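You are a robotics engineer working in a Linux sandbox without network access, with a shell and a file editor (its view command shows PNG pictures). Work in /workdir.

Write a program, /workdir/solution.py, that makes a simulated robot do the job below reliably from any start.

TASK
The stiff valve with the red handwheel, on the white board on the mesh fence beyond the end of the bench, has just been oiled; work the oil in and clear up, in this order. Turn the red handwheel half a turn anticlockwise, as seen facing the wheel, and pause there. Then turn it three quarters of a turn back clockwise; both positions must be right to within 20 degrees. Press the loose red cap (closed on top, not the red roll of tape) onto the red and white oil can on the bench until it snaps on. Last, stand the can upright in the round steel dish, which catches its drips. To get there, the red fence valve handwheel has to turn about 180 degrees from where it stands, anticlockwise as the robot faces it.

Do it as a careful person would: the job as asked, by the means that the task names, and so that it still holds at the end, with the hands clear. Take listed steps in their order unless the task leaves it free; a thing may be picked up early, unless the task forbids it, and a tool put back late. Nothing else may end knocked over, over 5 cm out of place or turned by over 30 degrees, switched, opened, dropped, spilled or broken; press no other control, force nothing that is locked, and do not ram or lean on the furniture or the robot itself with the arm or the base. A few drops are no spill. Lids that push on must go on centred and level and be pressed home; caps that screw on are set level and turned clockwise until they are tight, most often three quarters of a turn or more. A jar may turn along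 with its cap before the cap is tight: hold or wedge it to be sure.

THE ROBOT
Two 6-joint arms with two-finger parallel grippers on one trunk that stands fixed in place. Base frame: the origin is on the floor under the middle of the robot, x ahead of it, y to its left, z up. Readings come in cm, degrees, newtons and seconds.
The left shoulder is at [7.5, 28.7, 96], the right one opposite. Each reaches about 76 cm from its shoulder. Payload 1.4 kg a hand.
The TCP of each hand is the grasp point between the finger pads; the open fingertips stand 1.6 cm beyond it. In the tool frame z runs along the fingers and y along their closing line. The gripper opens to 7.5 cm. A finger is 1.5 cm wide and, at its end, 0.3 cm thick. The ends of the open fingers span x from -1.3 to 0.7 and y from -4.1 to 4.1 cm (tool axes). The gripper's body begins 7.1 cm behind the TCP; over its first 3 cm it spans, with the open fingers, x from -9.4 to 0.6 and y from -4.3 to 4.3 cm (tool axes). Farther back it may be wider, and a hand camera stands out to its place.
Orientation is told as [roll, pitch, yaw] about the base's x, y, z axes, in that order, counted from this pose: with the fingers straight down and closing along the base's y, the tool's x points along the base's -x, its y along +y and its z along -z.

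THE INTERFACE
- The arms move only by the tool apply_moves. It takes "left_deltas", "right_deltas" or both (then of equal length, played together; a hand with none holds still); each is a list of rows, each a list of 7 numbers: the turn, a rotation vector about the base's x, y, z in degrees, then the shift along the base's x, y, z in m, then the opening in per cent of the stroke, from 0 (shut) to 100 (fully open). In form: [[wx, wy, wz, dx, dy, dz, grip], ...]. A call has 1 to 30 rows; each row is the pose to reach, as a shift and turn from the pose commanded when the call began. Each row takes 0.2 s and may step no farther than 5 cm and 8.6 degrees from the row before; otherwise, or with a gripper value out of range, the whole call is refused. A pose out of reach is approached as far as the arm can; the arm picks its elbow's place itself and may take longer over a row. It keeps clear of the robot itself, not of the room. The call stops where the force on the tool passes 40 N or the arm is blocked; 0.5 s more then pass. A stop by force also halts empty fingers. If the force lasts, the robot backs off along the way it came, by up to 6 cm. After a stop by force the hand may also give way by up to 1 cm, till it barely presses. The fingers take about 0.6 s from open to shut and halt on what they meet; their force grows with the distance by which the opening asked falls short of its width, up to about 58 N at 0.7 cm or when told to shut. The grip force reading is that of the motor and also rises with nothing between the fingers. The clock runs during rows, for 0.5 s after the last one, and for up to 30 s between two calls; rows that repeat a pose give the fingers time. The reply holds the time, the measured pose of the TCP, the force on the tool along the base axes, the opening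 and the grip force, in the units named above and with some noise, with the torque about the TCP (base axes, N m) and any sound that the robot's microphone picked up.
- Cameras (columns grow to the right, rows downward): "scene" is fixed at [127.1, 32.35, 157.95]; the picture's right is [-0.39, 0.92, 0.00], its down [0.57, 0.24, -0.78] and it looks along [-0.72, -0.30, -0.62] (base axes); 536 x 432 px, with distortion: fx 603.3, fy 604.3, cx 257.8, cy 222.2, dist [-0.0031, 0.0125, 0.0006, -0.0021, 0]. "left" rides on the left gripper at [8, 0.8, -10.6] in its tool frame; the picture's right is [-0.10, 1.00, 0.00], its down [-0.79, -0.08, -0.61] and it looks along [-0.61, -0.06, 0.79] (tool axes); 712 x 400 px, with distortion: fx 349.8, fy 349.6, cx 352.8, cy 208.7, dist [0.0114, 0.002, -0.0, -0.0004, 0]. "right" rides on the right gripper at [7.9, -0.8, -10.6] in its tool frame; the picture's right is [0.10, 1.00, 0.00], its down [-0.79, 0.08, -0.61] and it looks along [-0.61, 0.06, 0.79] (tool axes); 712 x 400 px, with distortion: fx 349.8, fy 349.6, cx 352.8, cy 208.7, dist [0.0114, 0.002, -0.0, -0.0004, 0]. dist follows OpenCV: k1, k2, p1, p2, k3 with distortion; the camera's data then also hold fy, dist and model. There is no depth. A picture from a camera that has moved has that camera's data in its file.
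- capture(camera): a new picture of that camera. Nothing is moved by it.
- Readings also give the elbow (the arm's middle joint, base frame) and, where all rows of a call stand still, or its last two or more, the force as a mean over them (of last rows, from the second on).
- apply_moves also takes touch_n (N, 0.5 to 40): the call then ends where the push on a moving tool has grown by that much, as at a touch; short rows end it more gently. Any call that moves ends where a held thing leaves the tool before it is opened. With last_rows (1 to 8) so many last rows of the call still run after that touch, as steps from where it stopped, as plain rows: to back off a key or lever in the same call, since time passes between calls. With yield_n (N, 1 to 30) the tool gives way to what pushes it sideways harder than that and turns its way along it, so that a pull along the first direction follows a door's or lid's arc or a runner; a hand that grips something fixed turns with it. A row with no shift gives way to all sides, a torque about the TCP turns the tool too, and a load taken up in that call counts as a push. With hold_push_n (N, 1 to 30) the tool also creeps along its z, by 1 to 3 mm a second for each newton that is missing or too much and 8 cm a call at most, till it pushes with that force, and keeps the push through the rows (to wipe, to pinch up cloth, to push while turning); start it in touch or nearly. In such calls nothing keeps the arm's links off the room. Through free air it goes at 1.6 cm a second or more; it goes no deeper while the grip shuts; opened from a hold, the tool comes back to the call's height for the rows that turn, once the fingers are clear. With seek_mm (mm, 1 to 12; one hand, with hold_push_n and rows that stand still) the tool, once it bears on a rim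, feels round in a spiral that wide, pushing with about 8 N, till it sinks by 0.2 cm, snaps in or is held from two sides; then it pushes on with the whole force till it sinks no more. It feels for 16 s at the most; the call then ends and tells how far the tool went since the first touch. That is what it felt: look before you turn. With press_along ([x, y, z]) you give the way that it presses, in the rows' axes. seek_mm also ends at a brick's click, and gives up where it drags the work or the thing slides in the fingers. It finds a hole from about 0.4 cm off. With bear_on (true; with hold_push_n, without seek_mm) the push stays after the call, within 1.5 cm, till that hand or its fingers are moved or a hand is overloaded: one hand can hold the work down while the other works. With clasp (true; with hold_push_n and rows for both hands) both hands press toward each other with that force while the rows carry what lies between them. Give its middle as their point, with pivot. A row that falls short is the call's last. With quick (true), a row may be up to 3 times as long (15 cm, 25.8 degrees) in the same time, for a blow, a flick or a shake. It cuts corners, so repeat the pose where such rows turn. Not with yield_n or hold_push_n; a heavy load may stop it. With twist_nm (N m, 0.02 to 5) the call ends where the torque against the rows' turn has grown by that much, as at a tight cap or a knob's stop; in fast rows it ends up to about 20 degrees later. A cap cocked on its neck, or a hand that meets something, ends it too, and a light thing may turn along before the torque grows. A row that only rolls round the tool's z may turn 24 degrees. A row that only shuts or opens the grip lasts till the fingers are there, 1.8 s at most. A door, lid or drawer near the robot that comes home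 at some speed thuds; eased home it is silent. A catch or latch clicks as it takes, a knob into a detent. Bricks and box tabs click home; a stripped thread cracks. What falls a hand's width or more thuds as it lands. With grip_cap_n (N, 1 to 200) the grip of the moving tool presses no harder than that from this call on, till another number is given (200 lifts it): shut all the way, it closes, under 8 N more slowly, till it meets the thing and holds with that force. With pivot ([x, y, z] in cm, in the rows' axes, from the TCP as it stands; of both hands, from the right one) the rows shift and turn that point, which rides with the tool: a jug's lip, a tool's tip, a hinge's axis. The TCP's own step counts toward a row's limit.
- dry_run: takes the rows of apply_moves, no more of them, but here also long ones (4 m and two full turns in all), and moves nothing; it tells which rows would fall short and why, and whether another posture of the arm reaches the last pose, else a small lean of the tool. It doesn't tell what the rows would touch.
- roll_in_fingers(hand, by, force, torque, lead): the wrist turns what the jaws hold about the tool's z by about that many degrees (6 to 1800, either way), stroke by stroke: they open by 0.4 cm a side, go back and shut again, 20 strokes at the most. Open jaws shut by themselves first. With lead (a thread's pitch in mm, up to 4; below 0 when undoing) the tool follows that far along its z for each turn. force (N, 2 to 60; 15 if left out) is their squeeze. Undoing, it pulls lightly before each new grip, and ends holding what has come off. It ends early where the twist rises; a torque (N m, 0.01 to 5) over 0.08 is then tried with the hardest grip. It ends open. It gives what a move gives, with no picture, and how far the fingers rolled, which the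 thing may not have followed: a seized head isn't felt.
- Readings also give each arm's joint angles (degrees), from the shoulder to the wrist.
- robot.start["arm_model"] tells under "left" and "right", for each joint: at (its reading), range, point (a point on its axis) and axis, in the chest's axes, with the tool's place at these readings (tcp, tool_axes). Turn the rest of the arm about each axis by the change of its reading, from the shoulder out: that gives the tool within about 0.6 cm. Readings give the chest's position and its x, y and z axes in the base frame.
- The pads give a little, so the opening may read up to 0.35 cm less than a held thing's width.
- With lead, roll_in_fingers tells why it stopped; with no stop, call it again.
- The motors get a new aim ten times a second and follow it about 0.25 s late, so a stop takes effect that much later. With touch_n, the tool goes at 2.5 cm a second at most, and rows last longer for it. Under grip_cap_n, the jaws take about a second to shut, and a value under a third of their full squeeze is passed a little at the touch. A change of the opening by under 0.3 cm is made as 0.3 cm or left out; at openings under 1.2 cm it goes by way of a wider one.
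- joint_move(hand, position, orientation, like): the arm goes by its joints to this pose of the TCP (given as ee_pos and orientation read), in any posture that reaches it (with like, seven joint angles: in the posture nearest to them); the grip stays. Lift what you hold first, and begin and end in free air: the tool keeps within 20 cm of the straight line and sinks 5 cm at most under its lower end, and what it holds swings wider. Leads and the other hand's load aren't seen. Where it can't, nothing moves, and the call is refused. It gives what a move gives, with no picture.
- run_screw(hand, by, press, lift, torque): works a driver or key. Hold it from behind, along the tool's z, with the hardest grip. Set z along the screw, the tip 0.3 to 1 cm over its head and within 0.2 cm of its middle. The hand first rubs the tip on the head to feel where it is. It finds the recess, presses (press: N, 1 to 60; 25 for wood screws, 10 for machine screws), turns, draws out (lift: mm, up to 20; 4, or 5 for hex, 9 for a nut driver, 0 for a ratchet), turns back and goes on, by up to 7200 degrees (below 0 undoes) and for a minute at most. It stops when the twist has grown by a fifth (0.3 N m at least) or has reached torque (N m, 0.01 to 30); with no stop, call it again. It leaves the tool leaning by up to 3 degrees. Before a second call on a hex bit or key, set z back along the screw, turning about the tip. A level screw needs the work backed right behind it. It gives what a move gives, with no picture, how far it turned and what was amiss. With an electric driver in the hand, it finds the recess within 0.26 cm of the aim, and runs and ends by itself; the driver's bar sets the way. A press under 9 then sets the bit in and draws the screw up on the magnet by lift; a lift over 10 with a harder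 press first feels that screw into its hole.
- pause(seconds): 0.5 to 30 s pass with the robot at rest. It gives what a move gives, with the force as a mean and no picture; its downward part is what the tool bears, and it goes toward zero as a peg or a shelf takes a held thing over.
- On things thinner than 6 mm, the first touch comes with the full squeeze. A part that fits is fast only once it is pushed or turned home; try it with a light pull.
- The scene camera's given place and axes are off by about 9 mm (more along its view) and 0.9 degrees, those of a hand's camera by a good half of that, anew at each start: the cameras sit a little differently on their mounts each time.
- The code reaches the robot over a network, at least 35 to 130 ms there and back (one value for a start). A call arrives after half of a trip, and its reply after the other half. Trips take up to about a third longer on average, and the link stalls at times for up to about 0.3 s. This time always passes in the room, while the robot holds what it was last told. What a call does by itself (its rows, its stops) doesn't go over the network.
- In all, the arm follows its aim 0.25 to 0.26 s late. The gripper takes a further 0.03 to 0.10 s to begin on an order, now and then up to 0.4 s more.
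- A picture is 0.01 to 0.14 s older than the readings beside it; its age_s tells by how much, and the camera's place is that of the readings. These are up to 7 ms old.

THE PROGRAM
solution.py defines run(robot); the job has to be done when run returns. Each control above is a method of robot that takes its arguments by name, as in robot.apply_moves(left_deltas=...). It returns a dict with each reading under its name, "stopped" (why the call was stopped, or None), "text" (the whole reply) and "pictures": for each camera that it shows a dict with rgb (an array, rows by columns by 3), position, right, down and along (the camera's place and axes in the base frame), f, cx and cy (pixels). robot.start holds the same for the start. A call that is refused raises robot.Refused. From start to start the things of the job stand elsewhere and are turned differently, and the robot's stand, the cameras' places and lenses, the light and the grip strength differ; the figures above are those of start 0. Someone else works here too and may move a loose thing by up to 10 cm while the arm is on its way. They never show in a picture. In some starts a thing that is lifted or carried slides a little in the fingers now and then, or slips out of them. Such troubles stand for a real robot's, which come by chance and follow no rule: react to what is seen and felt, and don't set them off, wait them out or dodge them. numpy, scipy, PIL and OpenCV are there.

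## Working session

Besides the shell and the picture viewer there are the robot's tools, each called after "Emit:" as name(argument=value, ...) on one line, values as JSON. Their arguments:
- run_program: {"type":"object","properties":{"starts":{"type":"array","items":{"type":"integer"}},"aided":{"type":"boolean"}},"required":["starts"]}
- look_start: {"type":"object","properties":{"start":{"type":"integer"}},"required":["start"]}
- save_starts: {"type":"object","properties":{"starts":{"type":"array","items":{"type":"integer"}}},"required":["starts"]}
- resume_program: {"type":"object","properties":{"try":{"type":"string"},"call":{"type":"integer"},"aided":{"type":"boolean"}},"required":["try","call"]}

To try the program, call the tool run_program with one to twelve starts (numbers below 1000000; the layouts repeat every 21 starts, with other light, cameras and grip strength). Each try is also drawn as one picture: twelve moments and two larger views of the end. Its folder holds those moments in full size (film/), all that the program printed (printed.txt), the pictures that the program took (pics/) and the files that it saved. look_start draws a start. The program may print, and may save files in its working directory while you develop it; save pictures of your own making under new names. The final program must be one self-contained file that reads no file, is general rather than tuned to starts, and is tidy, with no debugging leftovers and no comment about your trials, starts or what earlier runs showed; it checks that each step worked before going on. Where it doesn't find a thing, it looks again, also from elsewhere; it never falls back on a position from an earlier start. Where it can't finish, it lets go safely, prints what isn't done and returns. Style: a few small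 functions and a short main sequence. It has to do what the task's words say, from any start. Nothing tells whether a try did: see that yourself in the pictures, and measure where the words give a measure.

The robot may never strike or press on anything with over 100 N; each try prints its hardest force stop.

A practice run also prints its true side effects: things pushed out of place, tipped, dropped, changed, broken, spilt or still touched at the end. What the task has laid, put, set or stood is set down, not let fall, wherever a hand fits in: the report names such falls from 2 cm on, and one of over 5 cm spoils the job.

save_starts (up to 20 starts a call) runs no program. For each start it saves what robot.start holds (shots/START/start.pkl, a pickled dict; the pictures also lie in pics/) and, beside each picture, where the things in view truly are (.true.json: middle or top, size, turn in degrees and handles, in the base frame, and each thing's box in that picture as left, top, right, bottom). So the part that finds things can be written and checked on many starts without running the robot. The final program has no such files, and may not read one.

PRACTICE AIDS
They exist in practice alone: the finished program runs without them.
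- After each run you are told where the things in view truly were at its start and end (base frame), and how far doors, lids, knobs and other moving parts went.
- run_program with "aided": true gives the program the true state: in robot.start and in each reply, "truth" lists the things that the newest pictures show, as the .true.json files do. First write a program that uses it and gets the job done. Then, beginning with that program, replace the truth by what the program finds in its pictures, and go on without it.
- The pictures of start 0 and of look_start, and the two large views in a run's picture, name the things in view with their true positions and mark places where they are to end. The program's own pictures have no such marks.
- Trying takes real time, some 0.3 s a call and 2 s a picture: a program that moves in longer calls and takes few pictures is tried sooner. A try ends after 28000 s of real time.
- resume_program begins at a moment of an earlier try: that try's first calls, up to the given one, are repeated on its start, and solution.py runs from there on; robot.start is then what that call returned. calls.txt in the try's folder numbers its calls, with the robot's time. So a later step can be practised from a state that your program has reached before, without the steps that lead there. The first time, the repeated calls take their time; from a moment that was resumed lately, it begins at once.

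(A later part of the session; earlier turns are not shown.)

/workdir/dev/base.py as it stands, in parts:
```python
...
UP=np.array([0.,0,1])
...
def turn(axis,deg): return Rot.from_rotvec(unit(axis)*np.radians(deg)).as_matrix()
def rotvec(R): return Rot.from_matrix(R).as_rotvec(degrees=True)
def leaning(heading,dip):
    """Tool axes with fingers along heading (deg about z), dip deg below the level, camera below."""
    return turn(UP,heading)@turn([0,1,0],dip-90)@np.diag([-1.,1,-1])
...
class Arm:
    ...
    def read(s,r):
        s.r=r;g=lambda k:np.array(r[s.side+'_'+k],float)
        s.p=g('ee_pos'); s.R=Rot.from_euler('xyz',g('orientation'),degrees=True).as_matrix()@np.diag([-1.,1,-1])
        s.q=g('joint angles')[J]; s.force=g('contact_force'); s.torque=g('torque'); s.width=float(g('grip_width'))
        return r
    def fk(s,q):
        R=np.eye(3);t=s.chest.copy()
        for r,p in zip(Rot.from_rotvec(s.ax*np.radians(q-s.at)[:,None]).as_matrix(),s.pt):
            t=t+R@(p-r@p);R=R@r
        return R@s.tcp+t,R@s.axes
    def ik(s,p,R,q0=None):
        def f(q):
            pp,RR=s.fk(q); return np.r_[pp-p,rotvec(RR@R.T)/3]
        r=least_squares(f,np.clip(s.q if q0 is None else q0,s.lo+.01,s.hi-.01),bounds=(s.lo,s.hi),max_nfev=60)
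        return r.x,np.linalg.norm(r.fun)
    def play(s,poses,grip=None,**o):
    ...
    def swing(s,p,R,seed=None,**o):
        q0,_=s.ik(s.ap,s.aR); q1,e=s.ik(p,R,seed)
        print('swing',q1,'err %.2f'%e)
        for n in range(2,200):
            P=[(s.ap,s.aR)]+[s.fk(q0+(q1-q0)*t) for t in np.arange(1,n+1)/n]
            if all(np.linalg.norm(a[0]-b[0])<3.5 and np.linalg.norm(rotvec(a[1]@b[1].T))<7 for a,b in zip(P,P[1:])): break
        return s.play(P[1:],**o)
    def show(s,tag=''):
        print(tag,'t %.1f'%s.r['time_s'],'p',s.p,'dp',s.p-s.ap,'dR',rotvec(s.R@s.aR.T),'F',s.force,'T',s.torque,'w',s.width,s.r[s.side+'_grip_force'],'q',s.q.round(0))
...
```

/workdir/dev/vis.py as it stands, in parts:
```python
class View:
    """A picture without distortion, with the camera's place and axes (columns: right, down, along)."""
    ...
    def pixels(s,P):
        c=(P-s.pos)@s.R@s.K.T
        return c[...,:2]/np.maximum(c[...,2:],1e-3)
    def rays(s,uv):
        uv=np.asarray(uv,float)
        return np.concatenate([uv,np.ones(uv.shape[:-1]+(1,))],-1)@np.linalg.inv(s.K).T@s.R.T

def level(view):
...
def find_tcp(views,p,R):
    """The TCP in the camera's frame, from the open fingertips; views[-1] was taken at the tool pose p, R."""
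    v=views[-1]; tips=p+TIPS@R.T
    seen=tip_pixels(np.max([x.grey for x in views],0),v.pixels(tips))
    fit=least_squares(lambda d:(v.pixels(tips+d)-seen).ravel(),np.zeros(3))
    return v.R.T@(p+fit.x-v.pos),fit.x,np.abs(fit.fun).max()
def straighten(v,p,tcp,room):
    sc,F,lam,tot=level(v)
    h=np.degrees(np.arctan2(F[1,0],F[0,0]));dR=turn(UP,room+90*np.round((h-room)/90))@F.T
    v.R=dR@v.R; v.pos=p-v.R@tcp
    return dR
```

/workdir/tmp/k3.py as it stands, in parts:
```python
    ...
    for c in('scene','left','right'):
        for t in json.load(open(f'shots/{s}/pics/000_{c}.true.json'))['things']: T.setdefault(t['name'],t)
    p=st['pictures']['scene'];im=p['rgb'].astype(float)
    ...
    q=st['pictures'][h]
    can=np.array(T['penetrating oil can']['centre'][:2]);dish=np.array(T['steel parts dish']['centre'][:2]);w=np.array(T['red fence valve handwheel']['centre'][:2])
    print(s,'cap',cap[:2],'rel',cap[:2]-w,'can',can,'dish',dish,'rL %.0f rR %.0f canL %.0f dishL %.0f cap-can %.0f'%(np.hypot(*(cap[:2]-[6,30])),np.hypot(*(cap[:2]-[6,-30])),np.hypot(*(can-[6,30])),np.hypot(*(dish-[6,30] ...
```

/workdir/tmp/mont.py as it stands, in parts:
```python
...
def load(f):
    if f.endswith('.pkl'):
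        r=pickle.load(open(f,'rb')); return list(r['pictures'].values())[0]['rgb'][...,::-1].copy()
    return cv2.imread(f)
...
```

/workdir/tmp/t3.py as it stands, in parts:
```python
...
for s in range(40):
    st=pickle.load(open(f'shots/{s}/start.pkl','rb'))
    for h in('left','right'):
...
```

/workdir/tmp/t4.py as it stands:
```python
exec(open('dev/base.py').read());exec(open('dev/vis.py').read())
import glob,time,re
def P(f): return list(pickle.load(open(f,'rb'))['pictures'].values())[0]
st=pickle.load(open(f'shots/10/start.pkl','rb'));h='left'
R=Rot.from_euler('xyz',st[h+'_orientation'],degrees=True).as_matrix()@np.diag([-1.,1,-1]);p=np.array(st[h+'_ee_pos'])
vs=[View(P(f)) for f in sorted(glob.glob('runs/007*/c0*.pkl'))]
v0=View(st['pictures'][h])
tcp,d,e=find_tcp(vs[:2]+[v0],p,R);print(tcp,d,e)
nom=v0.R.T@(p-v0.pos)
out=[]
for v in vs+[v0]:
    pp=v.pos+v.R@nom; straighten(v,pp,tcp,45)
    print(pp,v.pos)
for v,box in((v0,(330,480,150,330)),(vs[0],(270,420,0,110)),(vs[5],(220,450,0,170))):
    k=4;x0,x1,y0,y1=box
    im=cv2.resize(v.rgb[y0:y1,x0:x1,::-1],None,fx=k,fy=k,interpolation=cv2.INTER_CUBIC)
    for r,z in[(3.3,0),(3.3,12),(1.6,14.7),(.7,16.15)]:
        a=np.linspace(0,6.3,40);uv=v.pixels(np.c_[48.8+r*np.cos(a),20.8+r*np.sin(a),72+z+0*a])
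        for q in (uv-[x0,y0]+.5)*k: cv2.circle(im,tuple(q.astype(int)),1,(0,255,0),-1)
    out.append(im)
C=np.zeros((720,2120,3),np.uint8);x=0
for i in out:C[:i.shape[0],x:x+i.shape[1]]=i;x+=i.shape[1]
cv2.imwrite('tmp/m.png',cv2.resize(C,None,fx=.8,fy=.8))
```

View /workdir/tmp/m.png

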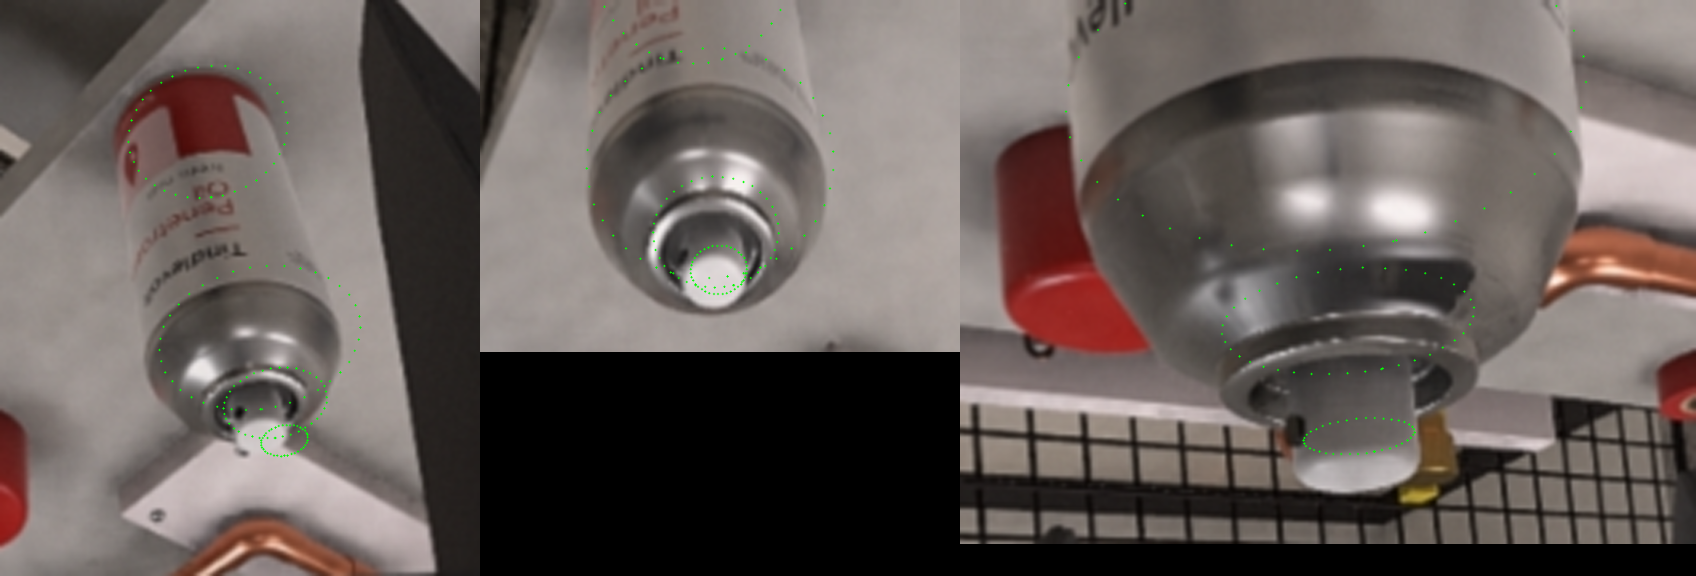

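```bash
cd /workdir; cat >> tmp/t4.py <<'E'
def px(x,y,k): 
    off,(x0,y0)=[(0,(330,150)),(480,(270,0)),(960,(220,0))][k]
    return np.array([(x-off)/3.2+x0-.5,y/3.2+y0-.5])
def radial(v,uv,c,z):
    d=v.rays(uv);P=v.pos+d*((z-v.pos[2])/d[:,2])[:,None];return np.linalg.norm(P[:,:2]-c,axis=1)
def side(v,uv,c):
    d=v.rays(uv);t=((c-v.pos[:2])@d[:,:2].T)/(d[:,:2]**2).sum(1);P=v.pos+d*t[:,None];return np.linalg.norm(P[:,:2]-c,axis=1),P[:,2]
v=vs[5]
arc=np.array([px(*q,2) for q in[(1340,58),(1200,88),(1100,165),(1450,68),(1550,112)]]);sil=np.array([px(*q,2) for q in[(1070,100),(1079,215),(1570,40),(1582,165)]])
f=least_squares(lambda x:np.r_[radial(v,arc,x[:2],x[2])-3.3,side(v,sil,x[:2])[0]-3.3],[48.8,20.8,84]);print(f.x,f.fun)
c=f.x[:2];zl=f.x[2]
for q in[(1085,240),(1100,270),(1130,310),(1165,350),(1200,372),(1220,395),(1294,420),(1294,465),(1578,200),(1565,250),(1535,310),(1500,345),(1478,370),(1413,400),(1420,455)]:
    r,z=side(v,px(*q,2)[None],c);print(q,r,z-zl)
for nm,q,r in[('shoulder',(1345,110),3.2),('cup low',(1345,315),1.6),('cup top',(1350,340),1.6),('noz near',(1355,447),.7)]:
    print(nm,least_squares(lambda z:radial(v,px(*q,2)[None],c,z[0])-r,[zl+2]).x-zl)
v=v0
foot=np.array([px(*q,0) for q in[(195,72),(140,90),(250,92)]]);arc=np.array([px(*q,0) for q in[(250,281),(180,300),(310,298)]]);sil=np.array([px(*q,0) for q in[(116,130),(146,360),(275,120),(340,345)]])
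f=least_squares(lambda x:np.r_[radial(v,foot,x[:2],72)-3.25,radial(v,arc,x[:2],x[2])-3.3,side(v,sil,x[:2])[0]-3.3],[48.8,20.8,84]);print(f.x,f.fun)
E
python3 tmp/t4.py | tail -22
```

```text
[29.28 15.88 99.3 ] [ 22.01  16.26 109.88]
[49.31 20.63 84.98] [ 0.03  0.01 -0.07 -0.01 -0.01  0.03  0.02  0.02 -0.02]
(1085, 240) [3.26] [0.35]
(1100, 270) [3.11] [0.73]
(1130, 310) [2.77] [1.23]
(1165, 350) [2.37] [1.74]
(1200, 372) [1.95] [2.02]
(1220, 395) [1.72] [2.33]
(1294, 420) [0.79] [2.7]
(1294, 465) [0.84] [3.3]
(1578, 200) [3.18] [0.41]
(1565, 250) [2.94] [1.01]
(1535, 310) [2.48] [1.69]
(1500, 345) [1.99] [2.04]
(1478, 370) [1.67] [2.32]
(1413, 400) [0.79] [2.58]
(1420, 455) [0.81] [3.33]
shoulder [0.49]
cup low [2.03]
cup top [2.33]
noz near [2.91]
[48.96 20.15 84.43] [ 0.01  0.12 -0.11  0.    0.1  -0.15 -0.21 -0.18  0.13 -0.21]
```

```bash
cd /workdir; cat >> dev/vis.py <<'E'

BENCH=72.
CAP_R,CAP_H=3.3,4.6
CAN_PROFILE=[(3.3,.5),(3.3,12.85),(3.22,13.25),(3.05,13.7),(2.8,14.1),(2.42,14.55),(1.97,14.88)]
def finger_corners(width,side):
    pts=np.array([(.75,0,1.55),(.75,.35,1.55),(-.3,0,1.6),(-1.4,0,.3),(.9,0,-6.5),(.9,2.2,-6.5),(-8,0,-6.5),(-8,2.2,-6.5),(-3,2.9,-4.5)])
    return (pts+[0,width/2,0])*[1,side,1]
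def hand_mask(v,p,R,width):
    mask=np.zeros(v.grey.shape,np.uint8)
    rail=np.array([(x,y,z) for x in(.9,-5) for y in(-6,6) for z in(-6.2,-9)])
    for part in(finger_corners(width,-1),finger_corners(width,1),rail):
        cv2.fillConvexPoly(mask,cv2.convexHull(v.pixels(p+part@R.T).round().astype(np.int32)),1)
    return cv2.dilate(mask,np.ones((9,9)))>0

def sample(image,uv):
    flat=uv.reshape(-1,uv.shape[-2],2).astype(np.float32)
    out=np.concatenate([cv2.remap(image,flat[i:i+30000],None,cv2.INTER_LINEAR) for i in range(0,len(flat),30000)])
    return out.reshape(uv.shape[:-1]+image.shape[2:])
def redness(v):
    r,g,b=cv2.GaussianBlur(v.rgb.astype(np.float32),(0,0),.8).transpose(2,0,1)
    return (r-g-np.maximum(g-b,0))/(r+12)
def edge_map(v,blur,hidden):
    im=cv2.GaussianBlur(np.sqrt(v.rgb.astype(np.float32)+5),(0,0),blur)
    gx,gy=cv2.Sobel(im,-1,1,0)/8,cv2.Sobel(im,-1,0,1)/8
    xx,yy,xy=(gx*gx).mean(2),(gy*gy).mean(2),(gx*gy).mean(2)
    norm=cv2.dilate(xx+yy,np.ones((int(2*blur)*2+1,)*2))+(.1/blur)**2
    return np.dstack([xx-yy,2*xy])/norm[...,None]*~hidden[...,None]

def limbs(profile,step,rho,hc):
    """(r, h, angle from the eye's side) of the outline points of a turned profile."""
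    out=[]
    for (r0,h0),(r1,h1) in zip(profile,profile[1:]):
        n=int(np.hypot(r1-r0,h1-h0)/step)+1;t=(np.arange(n)+.5)/n
        r,h=r0+(r1-r0)*t,h0+(h1-h0)*t
        c=(r+(r0-r1)/(h1-h0)*(h-hc))/rho
        a=np.arccos(np.clip(c,-1,1))
        for s in(-1,1): out.append(np.stack(np.broadcast_arrays(r,h,s*a,r1-r0,h1-h0,0.,np.abs(c)<1),-1))
    return out
def ring(r,h,span,n,rho):
    a=np.radians(np.linspace(-span,span,n))+0*rho
    return [np.stack(np.broadcast_arrays(r,h,a,0.,0.,1.,1.),-1)]
def can_lines(rho,hc,low=0):
    body=limbs([(3.3,max(low,.5)),(3.3,12.85)],1.,rho,hc)
    foot=ring(3.27,.05,70,9,rho) if low==0 else []
    return body+foot+limbs(CAN_PROFILE[1:],.4,rho,hc)+ring(3.3,12.85,70,17,rho)+limbs([(1.68,14.95),(1.68,15.2)],.15,rho,hc)+limbs([(.8,15.3),(.8,16.1)],.3,rho,hc)
def dish_lines(rho,hc):
    return ring(7.35,4.15,175,36,rho)
def shape_pixels(v,lines,feet):
    to=v.pos-feet
    rho=np.linalg.norm(to[:,:2],axis=1)[:,None]
    r,h,a,dr,dh,da,w=np.moveaxis(np.concatenate(lines(rho,to[:,2:]),1),-1,0)
    a=a+np.arctan2(to[:,1],to[:,0])[:,None];c,s=np.cos(a),np.sin(a)
    P=feet[:,None]+np.stack([r*c,r*s,h],-1)
    uv=v.pixels(P);t=v.pixels(P+.01*np.stack([dr*c-da*s,dr*s+da*c,dh],-1))-uv
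    return uv,2*np.arctan2(t[...,1],t[...,0]),w
def shape_score(v,edges,lines,feet):
    uv,a,w=shape_pixels(v,lines,feet)
    e=sample(edges,uv)
    return -((e[...,0]*np.cos(a)+e[...,1]*np.sin(a))*w).sum(1)/w.sum(1)
def grid(mid,half,step):
    return np.stack(np.meshgrid(*[m+np.arange(-int(h/step),int(h/step)+1)*step for m,h in zip(mid,half)]),-1).reshape(-1,3)
def red_foot(v,feet):
    uv=shape_pixels(v,lambda rho,hc:ring(3.3,.4,50,7,rho),feet)[0]
    return (sample(cv2.dilate(redness(v),np.ones((3,3))),uv)>.35).mean(1)

def red_blobs(v,hidden,least=60):
    red=((redness(v)>.43)&~hidden).astype(np.uint8)
    red=cv2.morphologyEx(red,cv2.MORPH_CLOSE,np.ones((3,3)))
    n,labels,stats,_=cv2.connectedComponentsWithStats(red)
    return [labels==i for i in range(1,n) if stats[i,4]>=least]
def blob_edge(v,blob,hidden):
    """Sub-pixel points of the blob's outer edge, where it is neither hidden nor cut off."""
    pts=max(cv2.findContours(blob.astype(np.uint8),cv2.RETR_EXTERNAL,cv2.CHAIN_APPROX_NONE)[0],key=len)[:,0].astype(float)
    t=np.roll(pts,-3,0)-np.roll(pts,3,0);n=np.c_[-t[:,1],t[:,0]]/(np.linalg.norm(t,axis=1)[:,None]+1e-6)
    steps=np.arange(-3,4.6,.25)
    uv=pts[:,None]+n[:,None]*steps[:,None]
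    free=sample((~hidden).astype(np.float32),uv).min(1)>.99
    colours=sample(cv2.GaussianBlur(v.rgb.astype(np.float32),(0,0),.7),uv)
    slope=np.linalg.norm(colours[:,4:]-colours[:,:-4],axis=2)**4+1e-9
    return (pts+n*((slope*steps[2:-2]).sum(1)/slope.sum(1))[:,None])[free]
_A=np.linspace(0,2*np.pi,48,endpoint=False)
CAP_POINTS=np.vstack([np.c_[r*np.cos(_A),r*np.sin(_A),h-CAP_H/2+0*_A] for r,h in[(3.3,0),(3.3,4.25),(3.2,4.48),(2.95,4.57)]])
def cap_hull(v,mid,axes):
    uv=v.pixels(mid+CAP_POINTS@axes.T)
    return uv[cv2.convexHull(uv.astype(np.float32),returnPoints=False)[:,0]]
def hull_distance(hull,pts):
    t=np.roll(hull,-1,0)-hull;n=np.c_[t[:,1],-t[:,0]]/(np.linalg.norm(t,axis=1)[:,None]+1e-9)
    return (pts@n.T-(hull*n).sum(1)).max(1)
def overlap(hull,blob,hidden):
    drawn=np.zeros(blob.shape,np.uint8);cv2.fillConvexPoly(drawn,(hull*16).round().astype(np.int32),1,shift=4)
    drawn=(drawn>0)&~hidden
    return (drawn&blob).sum()/(drawn|blob).sum(),(drawn&blob).sum()/max(cv2.contourArea(hull.astype(np.float32)),1)
def on_plane(v,uv,point,normal):
    d=v.rays(uv);return v.pos+d*(((point-v.pos)@normal)/(d@normal))[...,None]
def caps_on_bench(v,hidden):
    out=[]
    for blob in red_blobs(v,hidden,120):
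        mid=on_plane(v,np.argwhere(blob).mean(0)[::-1],UP*(BENCH+CAP_H/2),UP)
        pts=blob_edge(v,blob,hidden)
        if len(pts)<20 or (mid-v.pos)@v.R[:,2]<5 or np.linalg.norm(mid[:2])>120: continue
        f=least_squares(lambda x:hull_distance(cap_hull(v,mid+[*x,0],np.eye(3)),pts),[0.,0.],loss='cauchy',diff_step=None,max_nfev=30)
        mid=mid+[*f.x,0]
        out.append((*overlap(cap_hull(v,mid,np.eye(3)),blob,hidden),mid))
    return sorted(out,key=lambda c:-c[0])
E
cat > tmp/t5.py <<'E'
exec(open('dev/base.py').read());exec(open('dev/vis.py').read())
import glob,time,json,sys
def truthof(s):
    T={}
    for c in('scene','left','right'):
        for t in json.load(open(f'shots/{s}/pics/000_{c}.true.json'))['things']: T.setdefault(t['name'],np.array(t['centre']))
    w=T['red fence valve handwheel'];return w,w+[25.6,39.8,5.9],T['penetrating oil can'],T['steel parts dish']
ims=[]
for s in range(int(sys.argv[1]),int(sys.argv[2])):
    st=pickle.load(open(f'shots/{s}/start.pkl','rb'));w,cap,can,dish=truthof(s)
    for h in('scene','left'):
        t0=time.time();v=View(st['pictures'][h])
        if h=='scene':
            F=level(v)[1];room=np.degrees(np.arctan2(F[1,0],F[0,0]))%90;v.R=turn(UP,room)@(F@turn(UP,90*np.round((room-np.degrees(np.arctan2(F[1,0],F[0,0])))/90))).T@v.R;hid=np.zeros(v.grey.shape,bool)
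        else:
            R=Rot.from_euler('xyz',st[h+'_orientation'],degrees=True).as_matrix()@np.diag([-1.,1,-1]);p=np.array(st[h+'_ee_pos'])
            tcp,d,e=find_tcp([v],p,R);dR=straighten(v,p,tcp,room);hid=hand_mask(v,p,dR@R,7.5)
            im=(255*(v.rgb[...,::-1]/255)**.6).astype(np.uint8).copy();cv2.drawContours(im,cv2.findContours(hid.astype(np.uint8),cv2.RETR_LIST,cv2.CHAIN_APPROX_NONE)[0],-1,(0,255,0),1);ims.append(im)
        C=caps_on_bench(v,hid)
        E=edge_map(v,1.3,hid);G=grid([58,20,BENCH],[27,38,0],.4)
        sc=shape_score(v,E,can_lines,G)+.25*red_foot(v,G);i=sc.argmax();s2=sc[np.linalg.norm(G-G[i],axis=1)>4].max()
        sd=shape_score(v,E,dish_lines,G);j=sd.argmax();d2=sd[np.linalg.norm(G-G[j],axis=1)>4].max()
        print(s,h[0],'room %.1f'%room,'cap',*(['%.2f %.2f'%C[0][:2],(C[0][2]-cap)[:2].round(1),'%.2f'%(C[1][0] if len(C)>1 else 0)] if C else []),'| can %.2f/%.2f'%(sc[i],s2),(G[i]-can)[:2].round(1),'| dish %.2f/%.2f'%(sd[j],d2),(G[j]-dish)[:2].round(1),'%.1fs'%(time.time()-t0))
cv2.imwrite('tmp/m.png',np.hstack(ims[:2]))
E
python3 tmp/t5.py 0 24
```

```text
0 s room 45.6 cap 0.81 0.84 [1.1 0.3] 0.09 | can 0.70/0.37 [0.7 0.1] | dish 0.54/0.42 [ 0.7 -0.1] 1.1s
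0 l room 45.6 cap 0.80 0.84 [0.5 1.1] 0.22 | can 0.47/0.36 [0.7 0.9] | dish 0.26/0.25 [-2.5  0.3] 0.9s
1 s room 44.5 cap 0.61 0.64 [-0.1  0.6] 0.00 | can 0.48/0.39 [0.  0.7] | dish 0.40/0.31 [-0.1  1.1] 0.8s
1 l room 44.5 cap 0.79 0.82 [-0.3 -0.6] 0.32 | can 0.36/0.32 [ 0.4 -0.5] | dish 0.29/0.25 [-0.1 -0.5] 0.8s
2 s room 44.2 cap 0.79 0.83 [0.1 0.3] 0.00 | can 0.52/0.37 [0.  0.5] | dish 0.40/0.35 [ 1.2 -0.7] 0.7s
2 l room 44.2 cap 0.46 0.25 [-7.7  7. ] 0.00 | can 0.33/0.25 [ 1.6 -2.7] | dish 0.25/0.21 [-2.8 -3.9] 0.9s
3 s room 45.1 cap 0.79 0.82 [0.1 0.1] 0.09 | can 0.72/0.34 [-0.1  0.1] | dish 0.43/0.28 [ 2.2 -1.2] 0.7s
3 l room 45.1 cap 0.78 0.82 [-0.2  0.4] 0.15 | can 0.48/0.37 [0.3 0.5] | dish 0.38/0.26 [-3.  -2.4] 0.8s
4 s room 45.3 cap 0.67 0.70 [0.7 0.6] 0.00 | can 0.64/0.38 [0.5 0.4] | dish 0.45/0.30 [0.5 0.5] 0.9s
4 l room 45.3 cap 0.66 0.69 [0.3 0.7] 0.32 | can 0.48/0.34 [0.9 0.4] | dish 0.29/0.25 [0.1 0.5] 0.8s
5 s room 45.9 cap 0.61 0.65 [ 0.3 -1.9] 0.00 | can 0.56/0.41 [ 0.1 -2. ] | dish 0.33/0.24 [ 0.1 -1.6] 0.8s
5 l room 45.9 cap 0.78 0.81 [-0.   0.9] 0.23 | can 0.44/0.31 [0.1 0.8] | dish 0.34/0.32 [-3.1 -3.2] 0.7s
6 s room 45.0 cap 0.69 0.71 [0.7 0.7] 0.00 | can 0.58/0.45 [1.1 0.6] | dish 0.42/0.27 [0.8 0.5] 0.7s
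6 l room 45.0 cap 0.79 0.82 [0.4 0.1] 0.16 | can 0.53/0.34 [0.7 0.2] | dish 0.34/0.25 [-2.8  0.5] 0.9s
7 s room 44.5 cap 0.77 0.81 [0.  0.9] 0.00 | can 0.49/0.36 [-0.3  0.6] | dish 0.40/0.36 [ 0.9 -0.7] 0.7s
7 l room 44.5 cap 0.81 0.84 [0.1 0.1] 0.37 | can 0.45/0.38 [0.5 0.2] | dish 0.34/0.31 [-2.7 -3.1] 0.8s
8 s room 44.5 cap 0.83 0.86 [-0.9 -0.2] 0.04 | can 0.73/0.37 [-0.9  0. ] | dish 0.41/0.28 [-0.3  0.4] 0.9s
8 l room 44.5 cap 0.74 0.77 [-1.  -0.6] 0.10 | can 0.42/0.34 [  6.3 -14. ] | dish 0.33/0.26 [-3.5 -3.6] 0.8s
9 s room 45.6 cap 0.72 0.75 [ 0.9 -0.6] 0.06 | can 0.73/0.41 [ 0.6 -0.4] | dish 0.35/0.28 [3.  0.8] 0.9s
9 l room 45.6 cap 0.83 0.84 [-0.1  0.4] 0.02 | can 0.45/0.40 [0.2 0.4] | dish 0.40/0.25 [-2.6 -2. ] 0.7s
10 s room 45.1 cap 0.81 0.85 [-0.2 -0.5] 0.05 | can 0.73/0.41 [-0.4 -0.4] | dish 0.43/0.28 [-0.4  0. ] 0.7s
10 l room 45.1 cap 0.86 0.73 [ 0.3 -0.8] 0.57 | can 0.43/0.39 [ 0.4 -0.4] | dish 0.38/0.31 [ 0.  -0.4] 0.9s
11 s room 44.9 cap 0.36 0.90 [ -7.2 -89.4] 0.20 | can 0.54/0.26 [-0.4 -1.6] | dish 0.53/0.22 [-0.2 -1.4] 0.8s
11 l room 44.9 cap 0.75 0.79 [-0.2 -0.9] 0.03 | can 0.49/0.38 [ 0.4 -0.8] | dish 0.27/0.27 [-3.8 -4.6] 0.8s
12 s room 44.6 cap 0.75 0.79 [0.3 0. ] 0.00 | can 0.47/0.39 [ 0.2 -0.3] | dish 0.44/0.27 [0.7 0. ] 0.8s
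12 l room 44.6 cap 0.77 0.81 [-0.4  0.2] 0.10 | can 0.44/0.36 [0.2 0.1] | dish 0.26/0.23 [  1.5 -26.8] 0.8s
13 s room 44.1 cap 0.69 0.72 [-2.1  0.9] 0.13 | can 0.56/0.47 [-1.8  0.8] | dish 0.48/0.35 [-1.4  0.6] 0.9s
13 l room 44.1 cap 0.78 0.81 [-0.6 -0.8] 0.05 | can 0.43/0.38 [ 0.2 -0.8] | dish 0.38/0.35 [-2.6 -3.8] 0.8s
14 s room 44.4 cap 0.77 0.80 [-0.8  0.5] 0.00 | can 0.47/0.43 [-0.8  0.4] | dish 0.42/0.28 [-1.1  0.9] 0.8s
14 l room 44.4 cap 0.79 0.82 [0.3 0.3] 0.12 | can 0.51/0.31 [0.8 0.4] | dish 0.37/0.28 [-2.7 -2.7] 0.8s
15 s room 45.1 cap 0.71 0.75 [-0.7 -0.4] 0.00 | can 0.44/0.32 [-0.8 -0.6] | dish 0.43/0.31 [-0.3 -2.7] 0.7s
15 l room 45.1 cap 0.79 0.82 [0.2 0.3] 0.43 | can 0.38/0.30 [ 12.8 -16.6] | dish 0.23/0.22 [  6.5 -31.9] 0.9s
16 s room 45.2 cap 0.35 0.38 [ 6.  -2.7] 0.27 | can 0.62/0.32 [1.4 0.4] | dish 0.49/0.34 [0.7 0.8] 0.7s
16 l room 45.2 cap 0.83 0.84 [-0.  -0.6] 0.31 | can 0.48/0.39 [ 0.2 -0.8] | dish 0.28/0.26 [-3.7 -4.4] 0.7s
17 s room 44.4 cap 0.80 0.79 [-1.2 -0.6] 0.00 | can 0.39/0.36 [-0.9 -0.4] | dish 0.44/0.27 [-0.9 -0.8] 0.9s
17 l room 44.4 cap 0.78 0.53 [ 0.3 -1.2] 0.16 | can 0.39/0.37 [ 0.7 -0.8] | dish 0.27/0.23 [-3.7 -3.2] 0.7s
18 s room 45.2 cap 0.83 0.86 [ 0.3 -1. ] 0.16 | can 0.65/0.45 [ 0.  -0.9] | dish 0.42/0.35 [ 2.8 -0.5] 0.9s
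18 l room 45.2 cap 0.75 0.78 [0.2 0.8] 0.14 | can 0.46/0.38 [0.4 0.7] | dish 0.32/0.27 [0.  0.7] 0.7s
19 s room 45.6 cap 0.61 0.64 [0.3 0.6] 0.12 | can 0.49/0.38 [0.  0.3] | dish 0.49/0.38 [0. 0.] 0.8s
19 l room 45.6 cap 0.85 0.62 [-0.7  0.3] 0.04 | can 0.35/0.33 [  6.8 -11.3] | dish 0.30/0.24 [ 0.4 -0.8] 1.0s
20 s room 44.6 cap 0.78 0.81 [0.7 0.7] 0.05 | can 0.45/0.43 [0.4 0.5] | dish 0.44/0.39 [ 2.3 -0.2] 0.8s
20 l room 44.6 cap 0.75 0.79 [ 0.  -0.4] 0.27 | can 0.43/0.37 [ 0.4 -0.3] | dish 0.23/0.22 [-19.7 -45. ] 1.0s
21 s room 44.7 cap 0.48 0.50 [-1.8 -1.3] 0.12 | can 0.44/0.35 [-1.7 -1.5] | dish 0.32/0.21 [-1.7 -1.3] 0.7s
21 l room 44.7 cap 0.77 0.81 [0.5 0.4] 0.13 | can 0.45/0.37 [0.7 0.5] | dish 0.27/0.26 [25.1 -4.9] 0.8s
22 s room 46.0 cap 0.81 0.83 [1.  0.2] 0.06 | can 0.39/0.38 [  5.6 -20.5] | dish 0.41/0.36 [ 0.6 -0.5] 1.0s
22 l room 46.0 cap 0.80 0.75 [-0.8  0.2] 0.07 | can 0.35/0.34 [  5.2 -18.9] | dish 0.26/0.24 [ -1.  -43.3] 0.9s
23 s room 45.5 cap 0.64 0.67 [0.4 0.5] 0.00 | can 0.39/0.38 [0.8 0.1] | dish 0.42/0.40 [ 0.8 -1.5] 0.9s
23 l room 45.5 cap 0.71 0.24 [-0.1 -0.5] 0.24 | can 0.33/0.32 [  9.2 -10.3] | dish 0.22/0.20 [-3.6 -3.9] 0.8s
```

View /workdir/tmp/m.png

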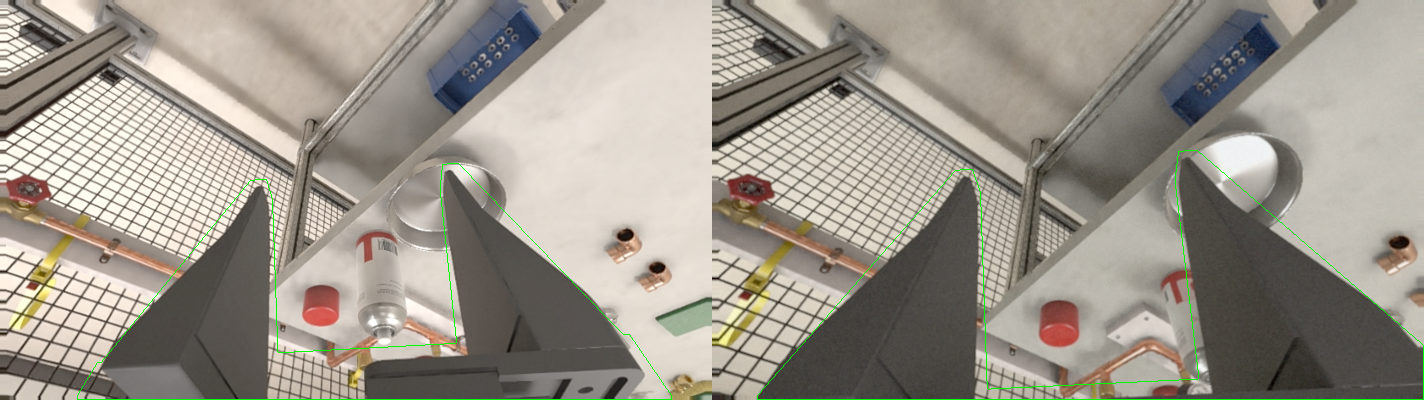

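```bash
cd /workdir; cat >> dev/vis.py <<'E'

def fit_cap(v,hidden,mid,axes=np.eye(3),loose=False):
    """Middle and axes of the cap near mid; with loose, its tilt is fitted too."""
    drawn=np.zeros(hidden.shape,np.uint8);cv2.fillConvexPoly(drawn,cap_hull(v,mid,axes).round().astype(np.int32),1)
    blobs=red_blobs(v,hidden,150)
    if not blobs: return None
    blob=max(blobs,key=lambda b:(b&(drawn>0)).sum())
    if not (blob&(drawn>0)).any(): return None
    pts=blob_edge(v,blob,hidden|border(v))[::2]
    if len(pts)<20: return None
    def pose(x): return mid+x[:3],(axes@Rot.from_rotvec([*x[3:],0],degrees=True).as_matrix() if loose else axes)
    x=np.zeros(5 if loose else 3)
    for scale in(10,3,1):
        x=least_squares(lambda x:np.r_[hull_distance(cap_hull(v,*pose(x)),pts),x[:3]*.3,x[3:]*.2],x,loss='cauchy',f_scale=scale,max_nfev=25).x
    hull=cap_hull(v,*pose(x));d=hull_distance(hull,pts)
    return (*pose(x),(np.abs(d)<1.5).mean(),overlap(hull,blob,hidden)[0],pts,hull)
def border(v):
    m=np.ones(v.grey.shape,bool);m[4:-4,4:-4]=False;return m
def fit_shape(v,hidden,lines,foot,half):
    px=v.K[0,0]/np.linalg.norm(foot+[0,0,12]-v.pos)
    for blur,h,step in((3,half,4/px),(1.5,[8/px]*3,1.6/px),(1,[2.4/px]*3,.6/px)):
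        G=grid(foot,h,step);sc=shape_score(v,edge_map(v,blur,hidden),lines,G);foot=G[sc.argmax()]
    return foot,sc.max()
def draw(v,hidden=None,pts=(),hulls=(),marks=()):
    im=(255*(v.rgb[...,::-1]/255)**.6).astype(np.uint8).copy()
    if hidden is not None: cv2.drawContours(im,cv2.findContours(hidden.astype(np.uint8),cv2.RETR_LIST,cv2.CHAIN_APPROX_NONE)[0],-1,(255,128,0),1)
    for h in hulls: cv2.polylines(im,[(h*16).round().astype(np.int32)],True,(0,255,0),1,cv2.LINE_AA,4)
    for q in pts: cv2.circle(im,tuple((q*16).round().astype(int)),12,(0,255,255),-1,cv2.LINE_AA,4)
    for q in marks: cv2.circle(im,tuple((q*16).round().astype(int)),20,(0,255,0),-1,cv2.LINE_AA,4)
    return im
E
cat > tmp/t6.py <<'E'
exec(open('dev/base.py').read());exec(open('dev/vis.py').read())
import glob,time,re
def P(f): return list(pickle.load(open(f,'rb'))['pictures'].values())[0]
st=pickle.load(open(f'shots/10/start.pkl','rb'));h='left'
R=Rot.from_euler('xyz',st[h+'_orientation'],degrees=True).as_matrix()@np.diag([-1.,1,-1]);p=np.array(st[h+'_ee_pos'])
vs=[View(P(f)) for f in sorted(glob.glob('runs/007*/c0*.pkl'))]
v0=View(st['pictures'][h])
tcp,d,e=find_tcp(vs[:2]+[v0],p,R)
nom=v0.R.T@(p-v0.pos);Rn=v0.R.T@R
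out=[]
for i,v in enumerate(vs):
    pp=v.pos+v.R@nom; straighten(v,pp,tcp,45);hid=hand_mask(v,pp,v.R@Rn,7.5);t=time.time()
    a=fit_cap(v,hid,np.array([66.5,8.5,74.3]));b=fit_cap(v,hid,np.array([66.5,8.5,74.3]),loose=True)
    print(i,a[0],'%.2f %.2f'%a[2:4],b[0],rotvec(b[1]),'%.2f %.2f'%b[2:4],time.time()-t);M=[]
    if i in(0,4,5):
        L=lambda rho,hc:can_lines(rho,hc,8)
        f,sc=fit_shape(v,hid,L,np.array([48.8,20.8,72]),[1.5]*3);print('   can',f,sc,time.time()-t)
        uv,_,w=shape_pixels(v,L,f[None]);M=uv[w>0]
    out.append(draw(v,hid,a[4],[a[5]],M)[:260,150:560])
cv2.imwrite('tmp/m.png',cv2.resize(np.vstack([np.hstack(out[:3]),np.hstack(out[3:])]),None,fx=1.25,fy=1.25))
E
python3 tmp/t6.py
```

```text
0 [68.12  7.57 73.06] 1.00 0.89 [68.17  7.54 72.99] [-0.85 -2.09  0.  ] 1.00 0.89 0.0382084846496582
   can [49.81 20.42 70.74] 0.5698106229627735 0.1382138729095459
1 [68.68  7.33 75.2 ] 0.90 0.92 [68.68  7.34 75.2 ] [ 0.71 -0.83  0.  ] 0.90 0.92 0.06065559387207031
2 [67.66  7.9  74.56] 0.76 0.95 [67.67  7.9  74.45] [-0.94 -2.98  0.  ] 0.76 0.95 0.05225419998168945
3 [66.99  8.19 74.92] 0.59 0.87 [67.79  7.71 74.69] [-1.55 -4.88  0.  ] 0.66 0.92 0.058156490325927734
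4 [67.82  7.76 74.19] 0.78 0.75 [67.92  7.71 74.09] [-0.55 -2.49  0.  ] 0.77 0.75 0.05014753341674805
   can [50.03 20.37 71.82] 0.1968647305599889 0.1825103759765625
5 [67.26  8.21 74.35] 0.58 0.40 [60.7  12.34 78.37] [15.24 22.68  0.  ] 0.53 0.31 0.06606674194335938
   can [49.5  20.56 71.95] 0.4296588186221913 0.22365283966064453
```

View /workdir/tmp/m.png

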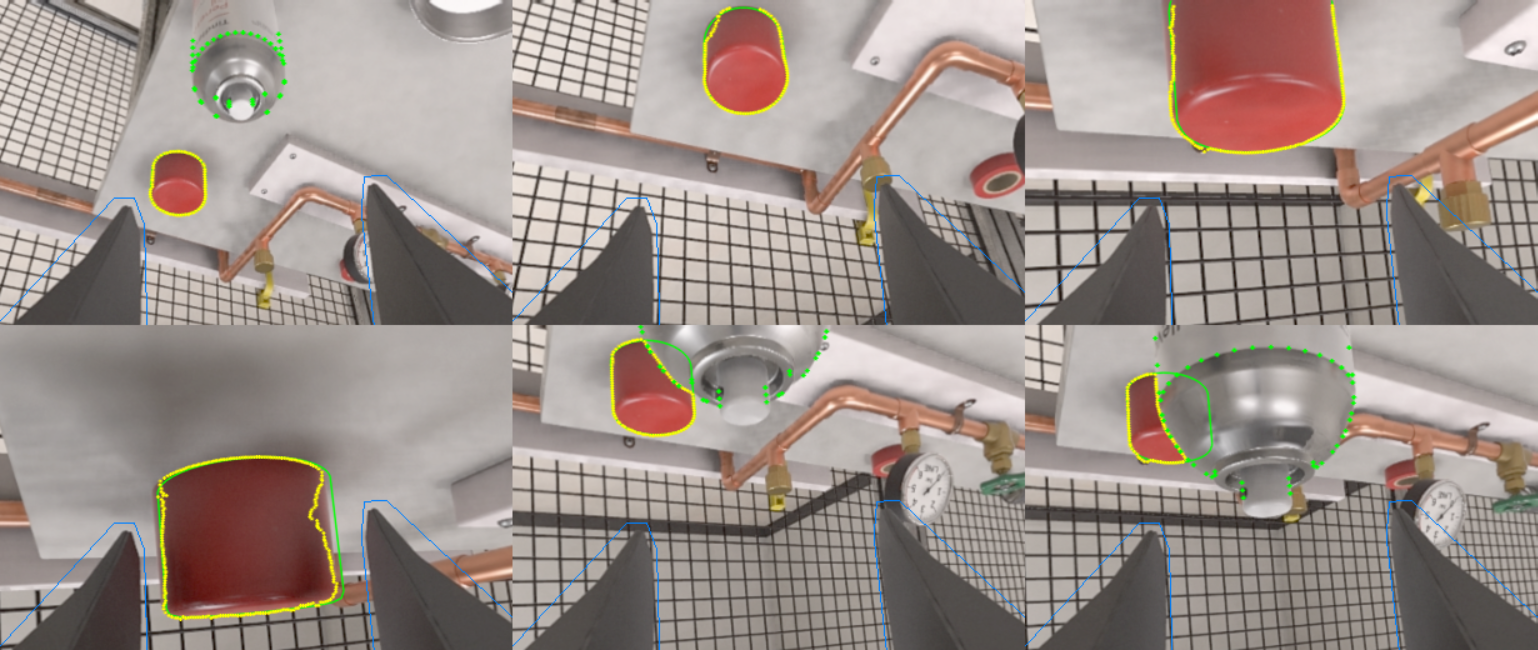

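```bash
cd /workdir; cat > dev/e5.py <<'E'
def run(robot):
    L=Arm(robot,'left')
    L.swing(np.array([58,30,98.]),leaning(0,42));L.show()
    q0=L.ik(L.ap,L.aR)[0]
    seq=[3,0,-.3,-.6,-1,-1.5,-3,0,.3,.6,1,1.5,2,1,0]
    out=[];dR=[]
    for d in seq:
        L.play([L.fk(q0+d)]*2)
        out.append(L.ik(L.p,L.R)[0]-q0)
        v=View(robot.capture(camera='left')['pictures']['left']);dR.append(rotvec(straighten(v,L.p,np.zeros(3),45)))
    for d,o,r in zip(seq,out,dR): print('%5.1f'%d,o,r)
E
cat dev/base.py dev/vis.py dev/e5.py > solution.py
```

```text
(no output)
```

Emit:
run_program(starts=[10,8,5])

```text
start 10: the program crashed; ended at 3 s after 2 calls; force stops 0; side effects: none; picture: runs/008_start10/film.png
truly, at the start (base frame, cm): red fence valve handwheel middle [40.9, -31.3, 68.4], turned to 360.0 degrees (shut 0.0, open 1440.0); penetrating oil can middle [48.8, 20.8, 80.1], turned -46.0 degrees; steel parts dish middle [49.6, 41.6, 74.1], turned -78.0 degrees; red tie tab middle [52.5, -33.1, 76.9], turned to -0.0 degrees (shut 0.0, open 25.0)
truly, at the end (base frame, cm): red fence valve handwheel middle [40.9, -31.3, 68.4], turned to 360.0 degrees (shut 0.0, open 1440.0); penetrating oil can middle [48.8, 20.8, 80.1], turned -46.0 degrees; steel parts dish middle [49.6, 41.6, 74.1], turned -78.0 degrees; brass test port cap middle [79.3, 15.4, 78.9], turned 135.0 degrees; lid middle [66.5, 8.5, 74.3], turned 135.0 degrees; white valve adapter middle [68.9, 51.3, 74.8], turned -150.0 degrees; copper elbow middle [56.6, 56.6, 73.2], turned 135.0 degrees; copper elbow middle [65.1, 65.1, 73.2], turned 135.0 degrees; red tie tab middle [52.5, -33.1, 76.9], turned to -0.0 degrees (shut 0.0, open 25.0)
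truly, parts that move: red fence valve handwheel turns from 0 (shut) to 1440 (open) degrees: 360 at the start, 360 to 360 on the way, 360 at the end; red tie tab turns from 0 (shut) to 25 (open) degrees: -0 at the start, -0 to -0 on the way, -0 at the end
swing [ 0.01 22.37 88.37 21.27 90.01  0.  ] err 0.00
 t 2.7 p [57.9  29.96 98.  ] dp [-0.1  -0.04 -0.  ] dR [-0.07  0.6  -0.07] F [-10.6  -0.3  -3.4] T [0.01 0.   0.07] w 7.51 0.1 q [ 0. 23. 88. 22. 90.  0.]
Traceback (most recent call last):
  File "solution.py", line 269, in run
    L.play([L.fk(q0+d)]*2)
    ~~~~~~^^^^^^^^^^^^^^^^
  File "solution.py", line 41, in play
    r=s.read(s.robot.apply_moves(**{s.side+'_deltas':rows},**o))
             ~~~~~~~~~~~~~~~~~~~^^^^^^^^^^^^^^^^^^^^^^^^^^^^^^^
Refused: row 1 steps farther than a row can; nothing moved

start 8: the program crashed; ended at 2 s after 2 calls; force stops 0; side effects: none; picture: runs/008_start8/film.png
truly, at the start (base frame, cm): red fence valve handwheel middle [44.5, -27.8, 68.4], turned to 360.0 degrees (shut 0.0, open 1440.0); penetrating oil can middle [63.3, 24.8, 80.1], turned -87.0 degrees; steel parts dish middle [57.1, 37.6, 74.1], turned -45.0 degrees; red tie tab middle [56.1, -29.5, 76.9], turned to -0.0 degrees (shut 0.0, open 25.0)
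truly, at the end (base frame, cm): red fence valve handwheel middle [44.5, -27.8, 68.4], turned to 360.0 degrees (shut 0.0, open 1440.0); penetrating oil can middle [63.3, 24.8, 80.1], turned -87.0 degrees; steel parts dish middle [57.1, 37.6, 74.1], turned -45.0 degrees; lid middle [70.0, 12.0, 74.3], turned 135.0 degrees; brass test port cap middle [82.9, 18.9, 78.9], turned 135.0 degrees; copper elbow middle [60.1, 60.1, 73.2], turned 135.0 degrees; white valve adapter middle [78.8, 54.7, 74.8], turned -150.0 degrees; red tie tab middle [56.1, -29.5, 76.9], turned to -0.0 degrees (shut 0.0, open 25.0)
truly, parts that move: red fence valve handwheel turns from 0 (shut) to 1440 (open) degrees: 360 at the start, 360 to 360 on the way, 360 at the end; red tie tab turns from 0 (shut) to 25 (open) degrees: -0 at the start, -0 to -0 on the way, -0 at the end
swing [ 0.   22.34 88.38 21.28 90.    0.  ] err 0.00
 t 2.4 p [57.84 29.73 98.37] dp [-0.16 -0.27  0.37] dR [-0.2  -0.    0.08] F [-4.5  0.3  0.5] T [-0.06  0.08  0.01] w 7.5 0.0 q [ 0. 22. 88. 22. 90.  0.]
Traceback (most recent call last):
  File "solution.py", line 269, in run
    L.play([L.fk(q0+d)]*2)
    ~~~~~~^^^^^^^^^^^^^^^^
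  File "solution.py", line 41, in play
    r=s.read(s.robot.apply_moves(**{s.side+'_deltas':rows},**o))
             ~~~~~~~~~~~~~~~~~~~^^^^^^^^^^^^^^^^^^^^^^^^^^^^^^^
Refused: row 1 steps farther than a row can; nothing moved

start 5: the program crashed; ended at 3 s after 2 calls; force stops 0; side effects: none; picture: runs/008_start5/film.png
truly, at the start (base frame, cm): red fence valve handwheel middle [44.5, -27.8, 68.4], turned to 360.0 degrees (shut 0.0, open 1440.0); penetrating oil can middle [62.3, 26.4, 80.1], turned -33.0 degrees; steel parts dish middle [51.9, 43.6, 74.1], turned -104.0 degrees; red tie tab middle [56.1, -29.5, 76.9], turned to -0.0 degrees (shut 0.0, open 25.0)
truly, at the end (base frame, cm): red fence valve handwheel middle [44.5, -27.8, 68.4], turned to 360.0 degrees (shut 0.0, open 1440.0); penetrating oil can middle [62.3, 26.4, 80.1], turned -33.0 degrees; steel parts dish middle [51.9, 43.6, 74.1], turned -104.0 degrees; lid middle [70.0, 12.0, 74.3], turned 135.0 degrees; white valve adapter middle [71.7, 47.7, 74.8], turned -150.0 degrees; brass test port cap middle [82.9, 18.9, 78.9], turned 135.0 degrees; copper elbow middle [60.1, 60.1, 73.2], turned 135.0 degrees; red tie tab middle [56.1, -29.5, 76.9], turned to -0.0 degrees (shut 0.0, open 25.0)
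truly, parts that move: red fence valve handwheel turns from 0 (shut) to 1440 (open) degrees: 360 at the start, 360 to 360 on the way, 360 at the end; red tie tab turns from 0 (shut) to 25 (open) degrees: -0 at the start, -0 to -0 on the way, -0 at the end
swing [-0.   22.32 88.44 21.24 90.   -0.01] err 0.00
 t 2.6 p [57.95 29.86 98.59] dp [-0.05 -0.14  0.59] dR [-0.07 -0.2   0.03] F [ 2.9 -1.   2.4] T [-0.06  0.12  0.04] w 7.49 0.0 q [ 0. 22. 88. 22. 90.  0.]
Traceback (most recent call last):
  File "solution.py", line 269, in run
    L.play([L.fk(q0+d)]*2)
    ~~~~~~^^^^^^^^^^^^^^^^
  File "solution.py", line 41, in play
    r=s.read(s.robot.apply_moves(**{s.side+'_deltas':rows},**o))
             ~~~~~~~~~~~~~~~~~~~^^^^^^^^^^^^^^^^^^^^^^^^^^^^^^^
Refused: row 1 steps farther than a row can; nothing moved
```

```bash
cd /workdir; sed -i 's/L.play(\[L.fk(q0+d)\]\*2)/L.line(*L.fk(q0+d))/; s/seq=\[3,0,-.3,-.6,-1,-1.5,-3,0/seq=[2,0,-.3,-.6,-1,-1.5,-2,0/' dev/e5.py; cat dev/base.py dev/vis.py dev/e5.py > solution.py
```

```text
(no output)
```

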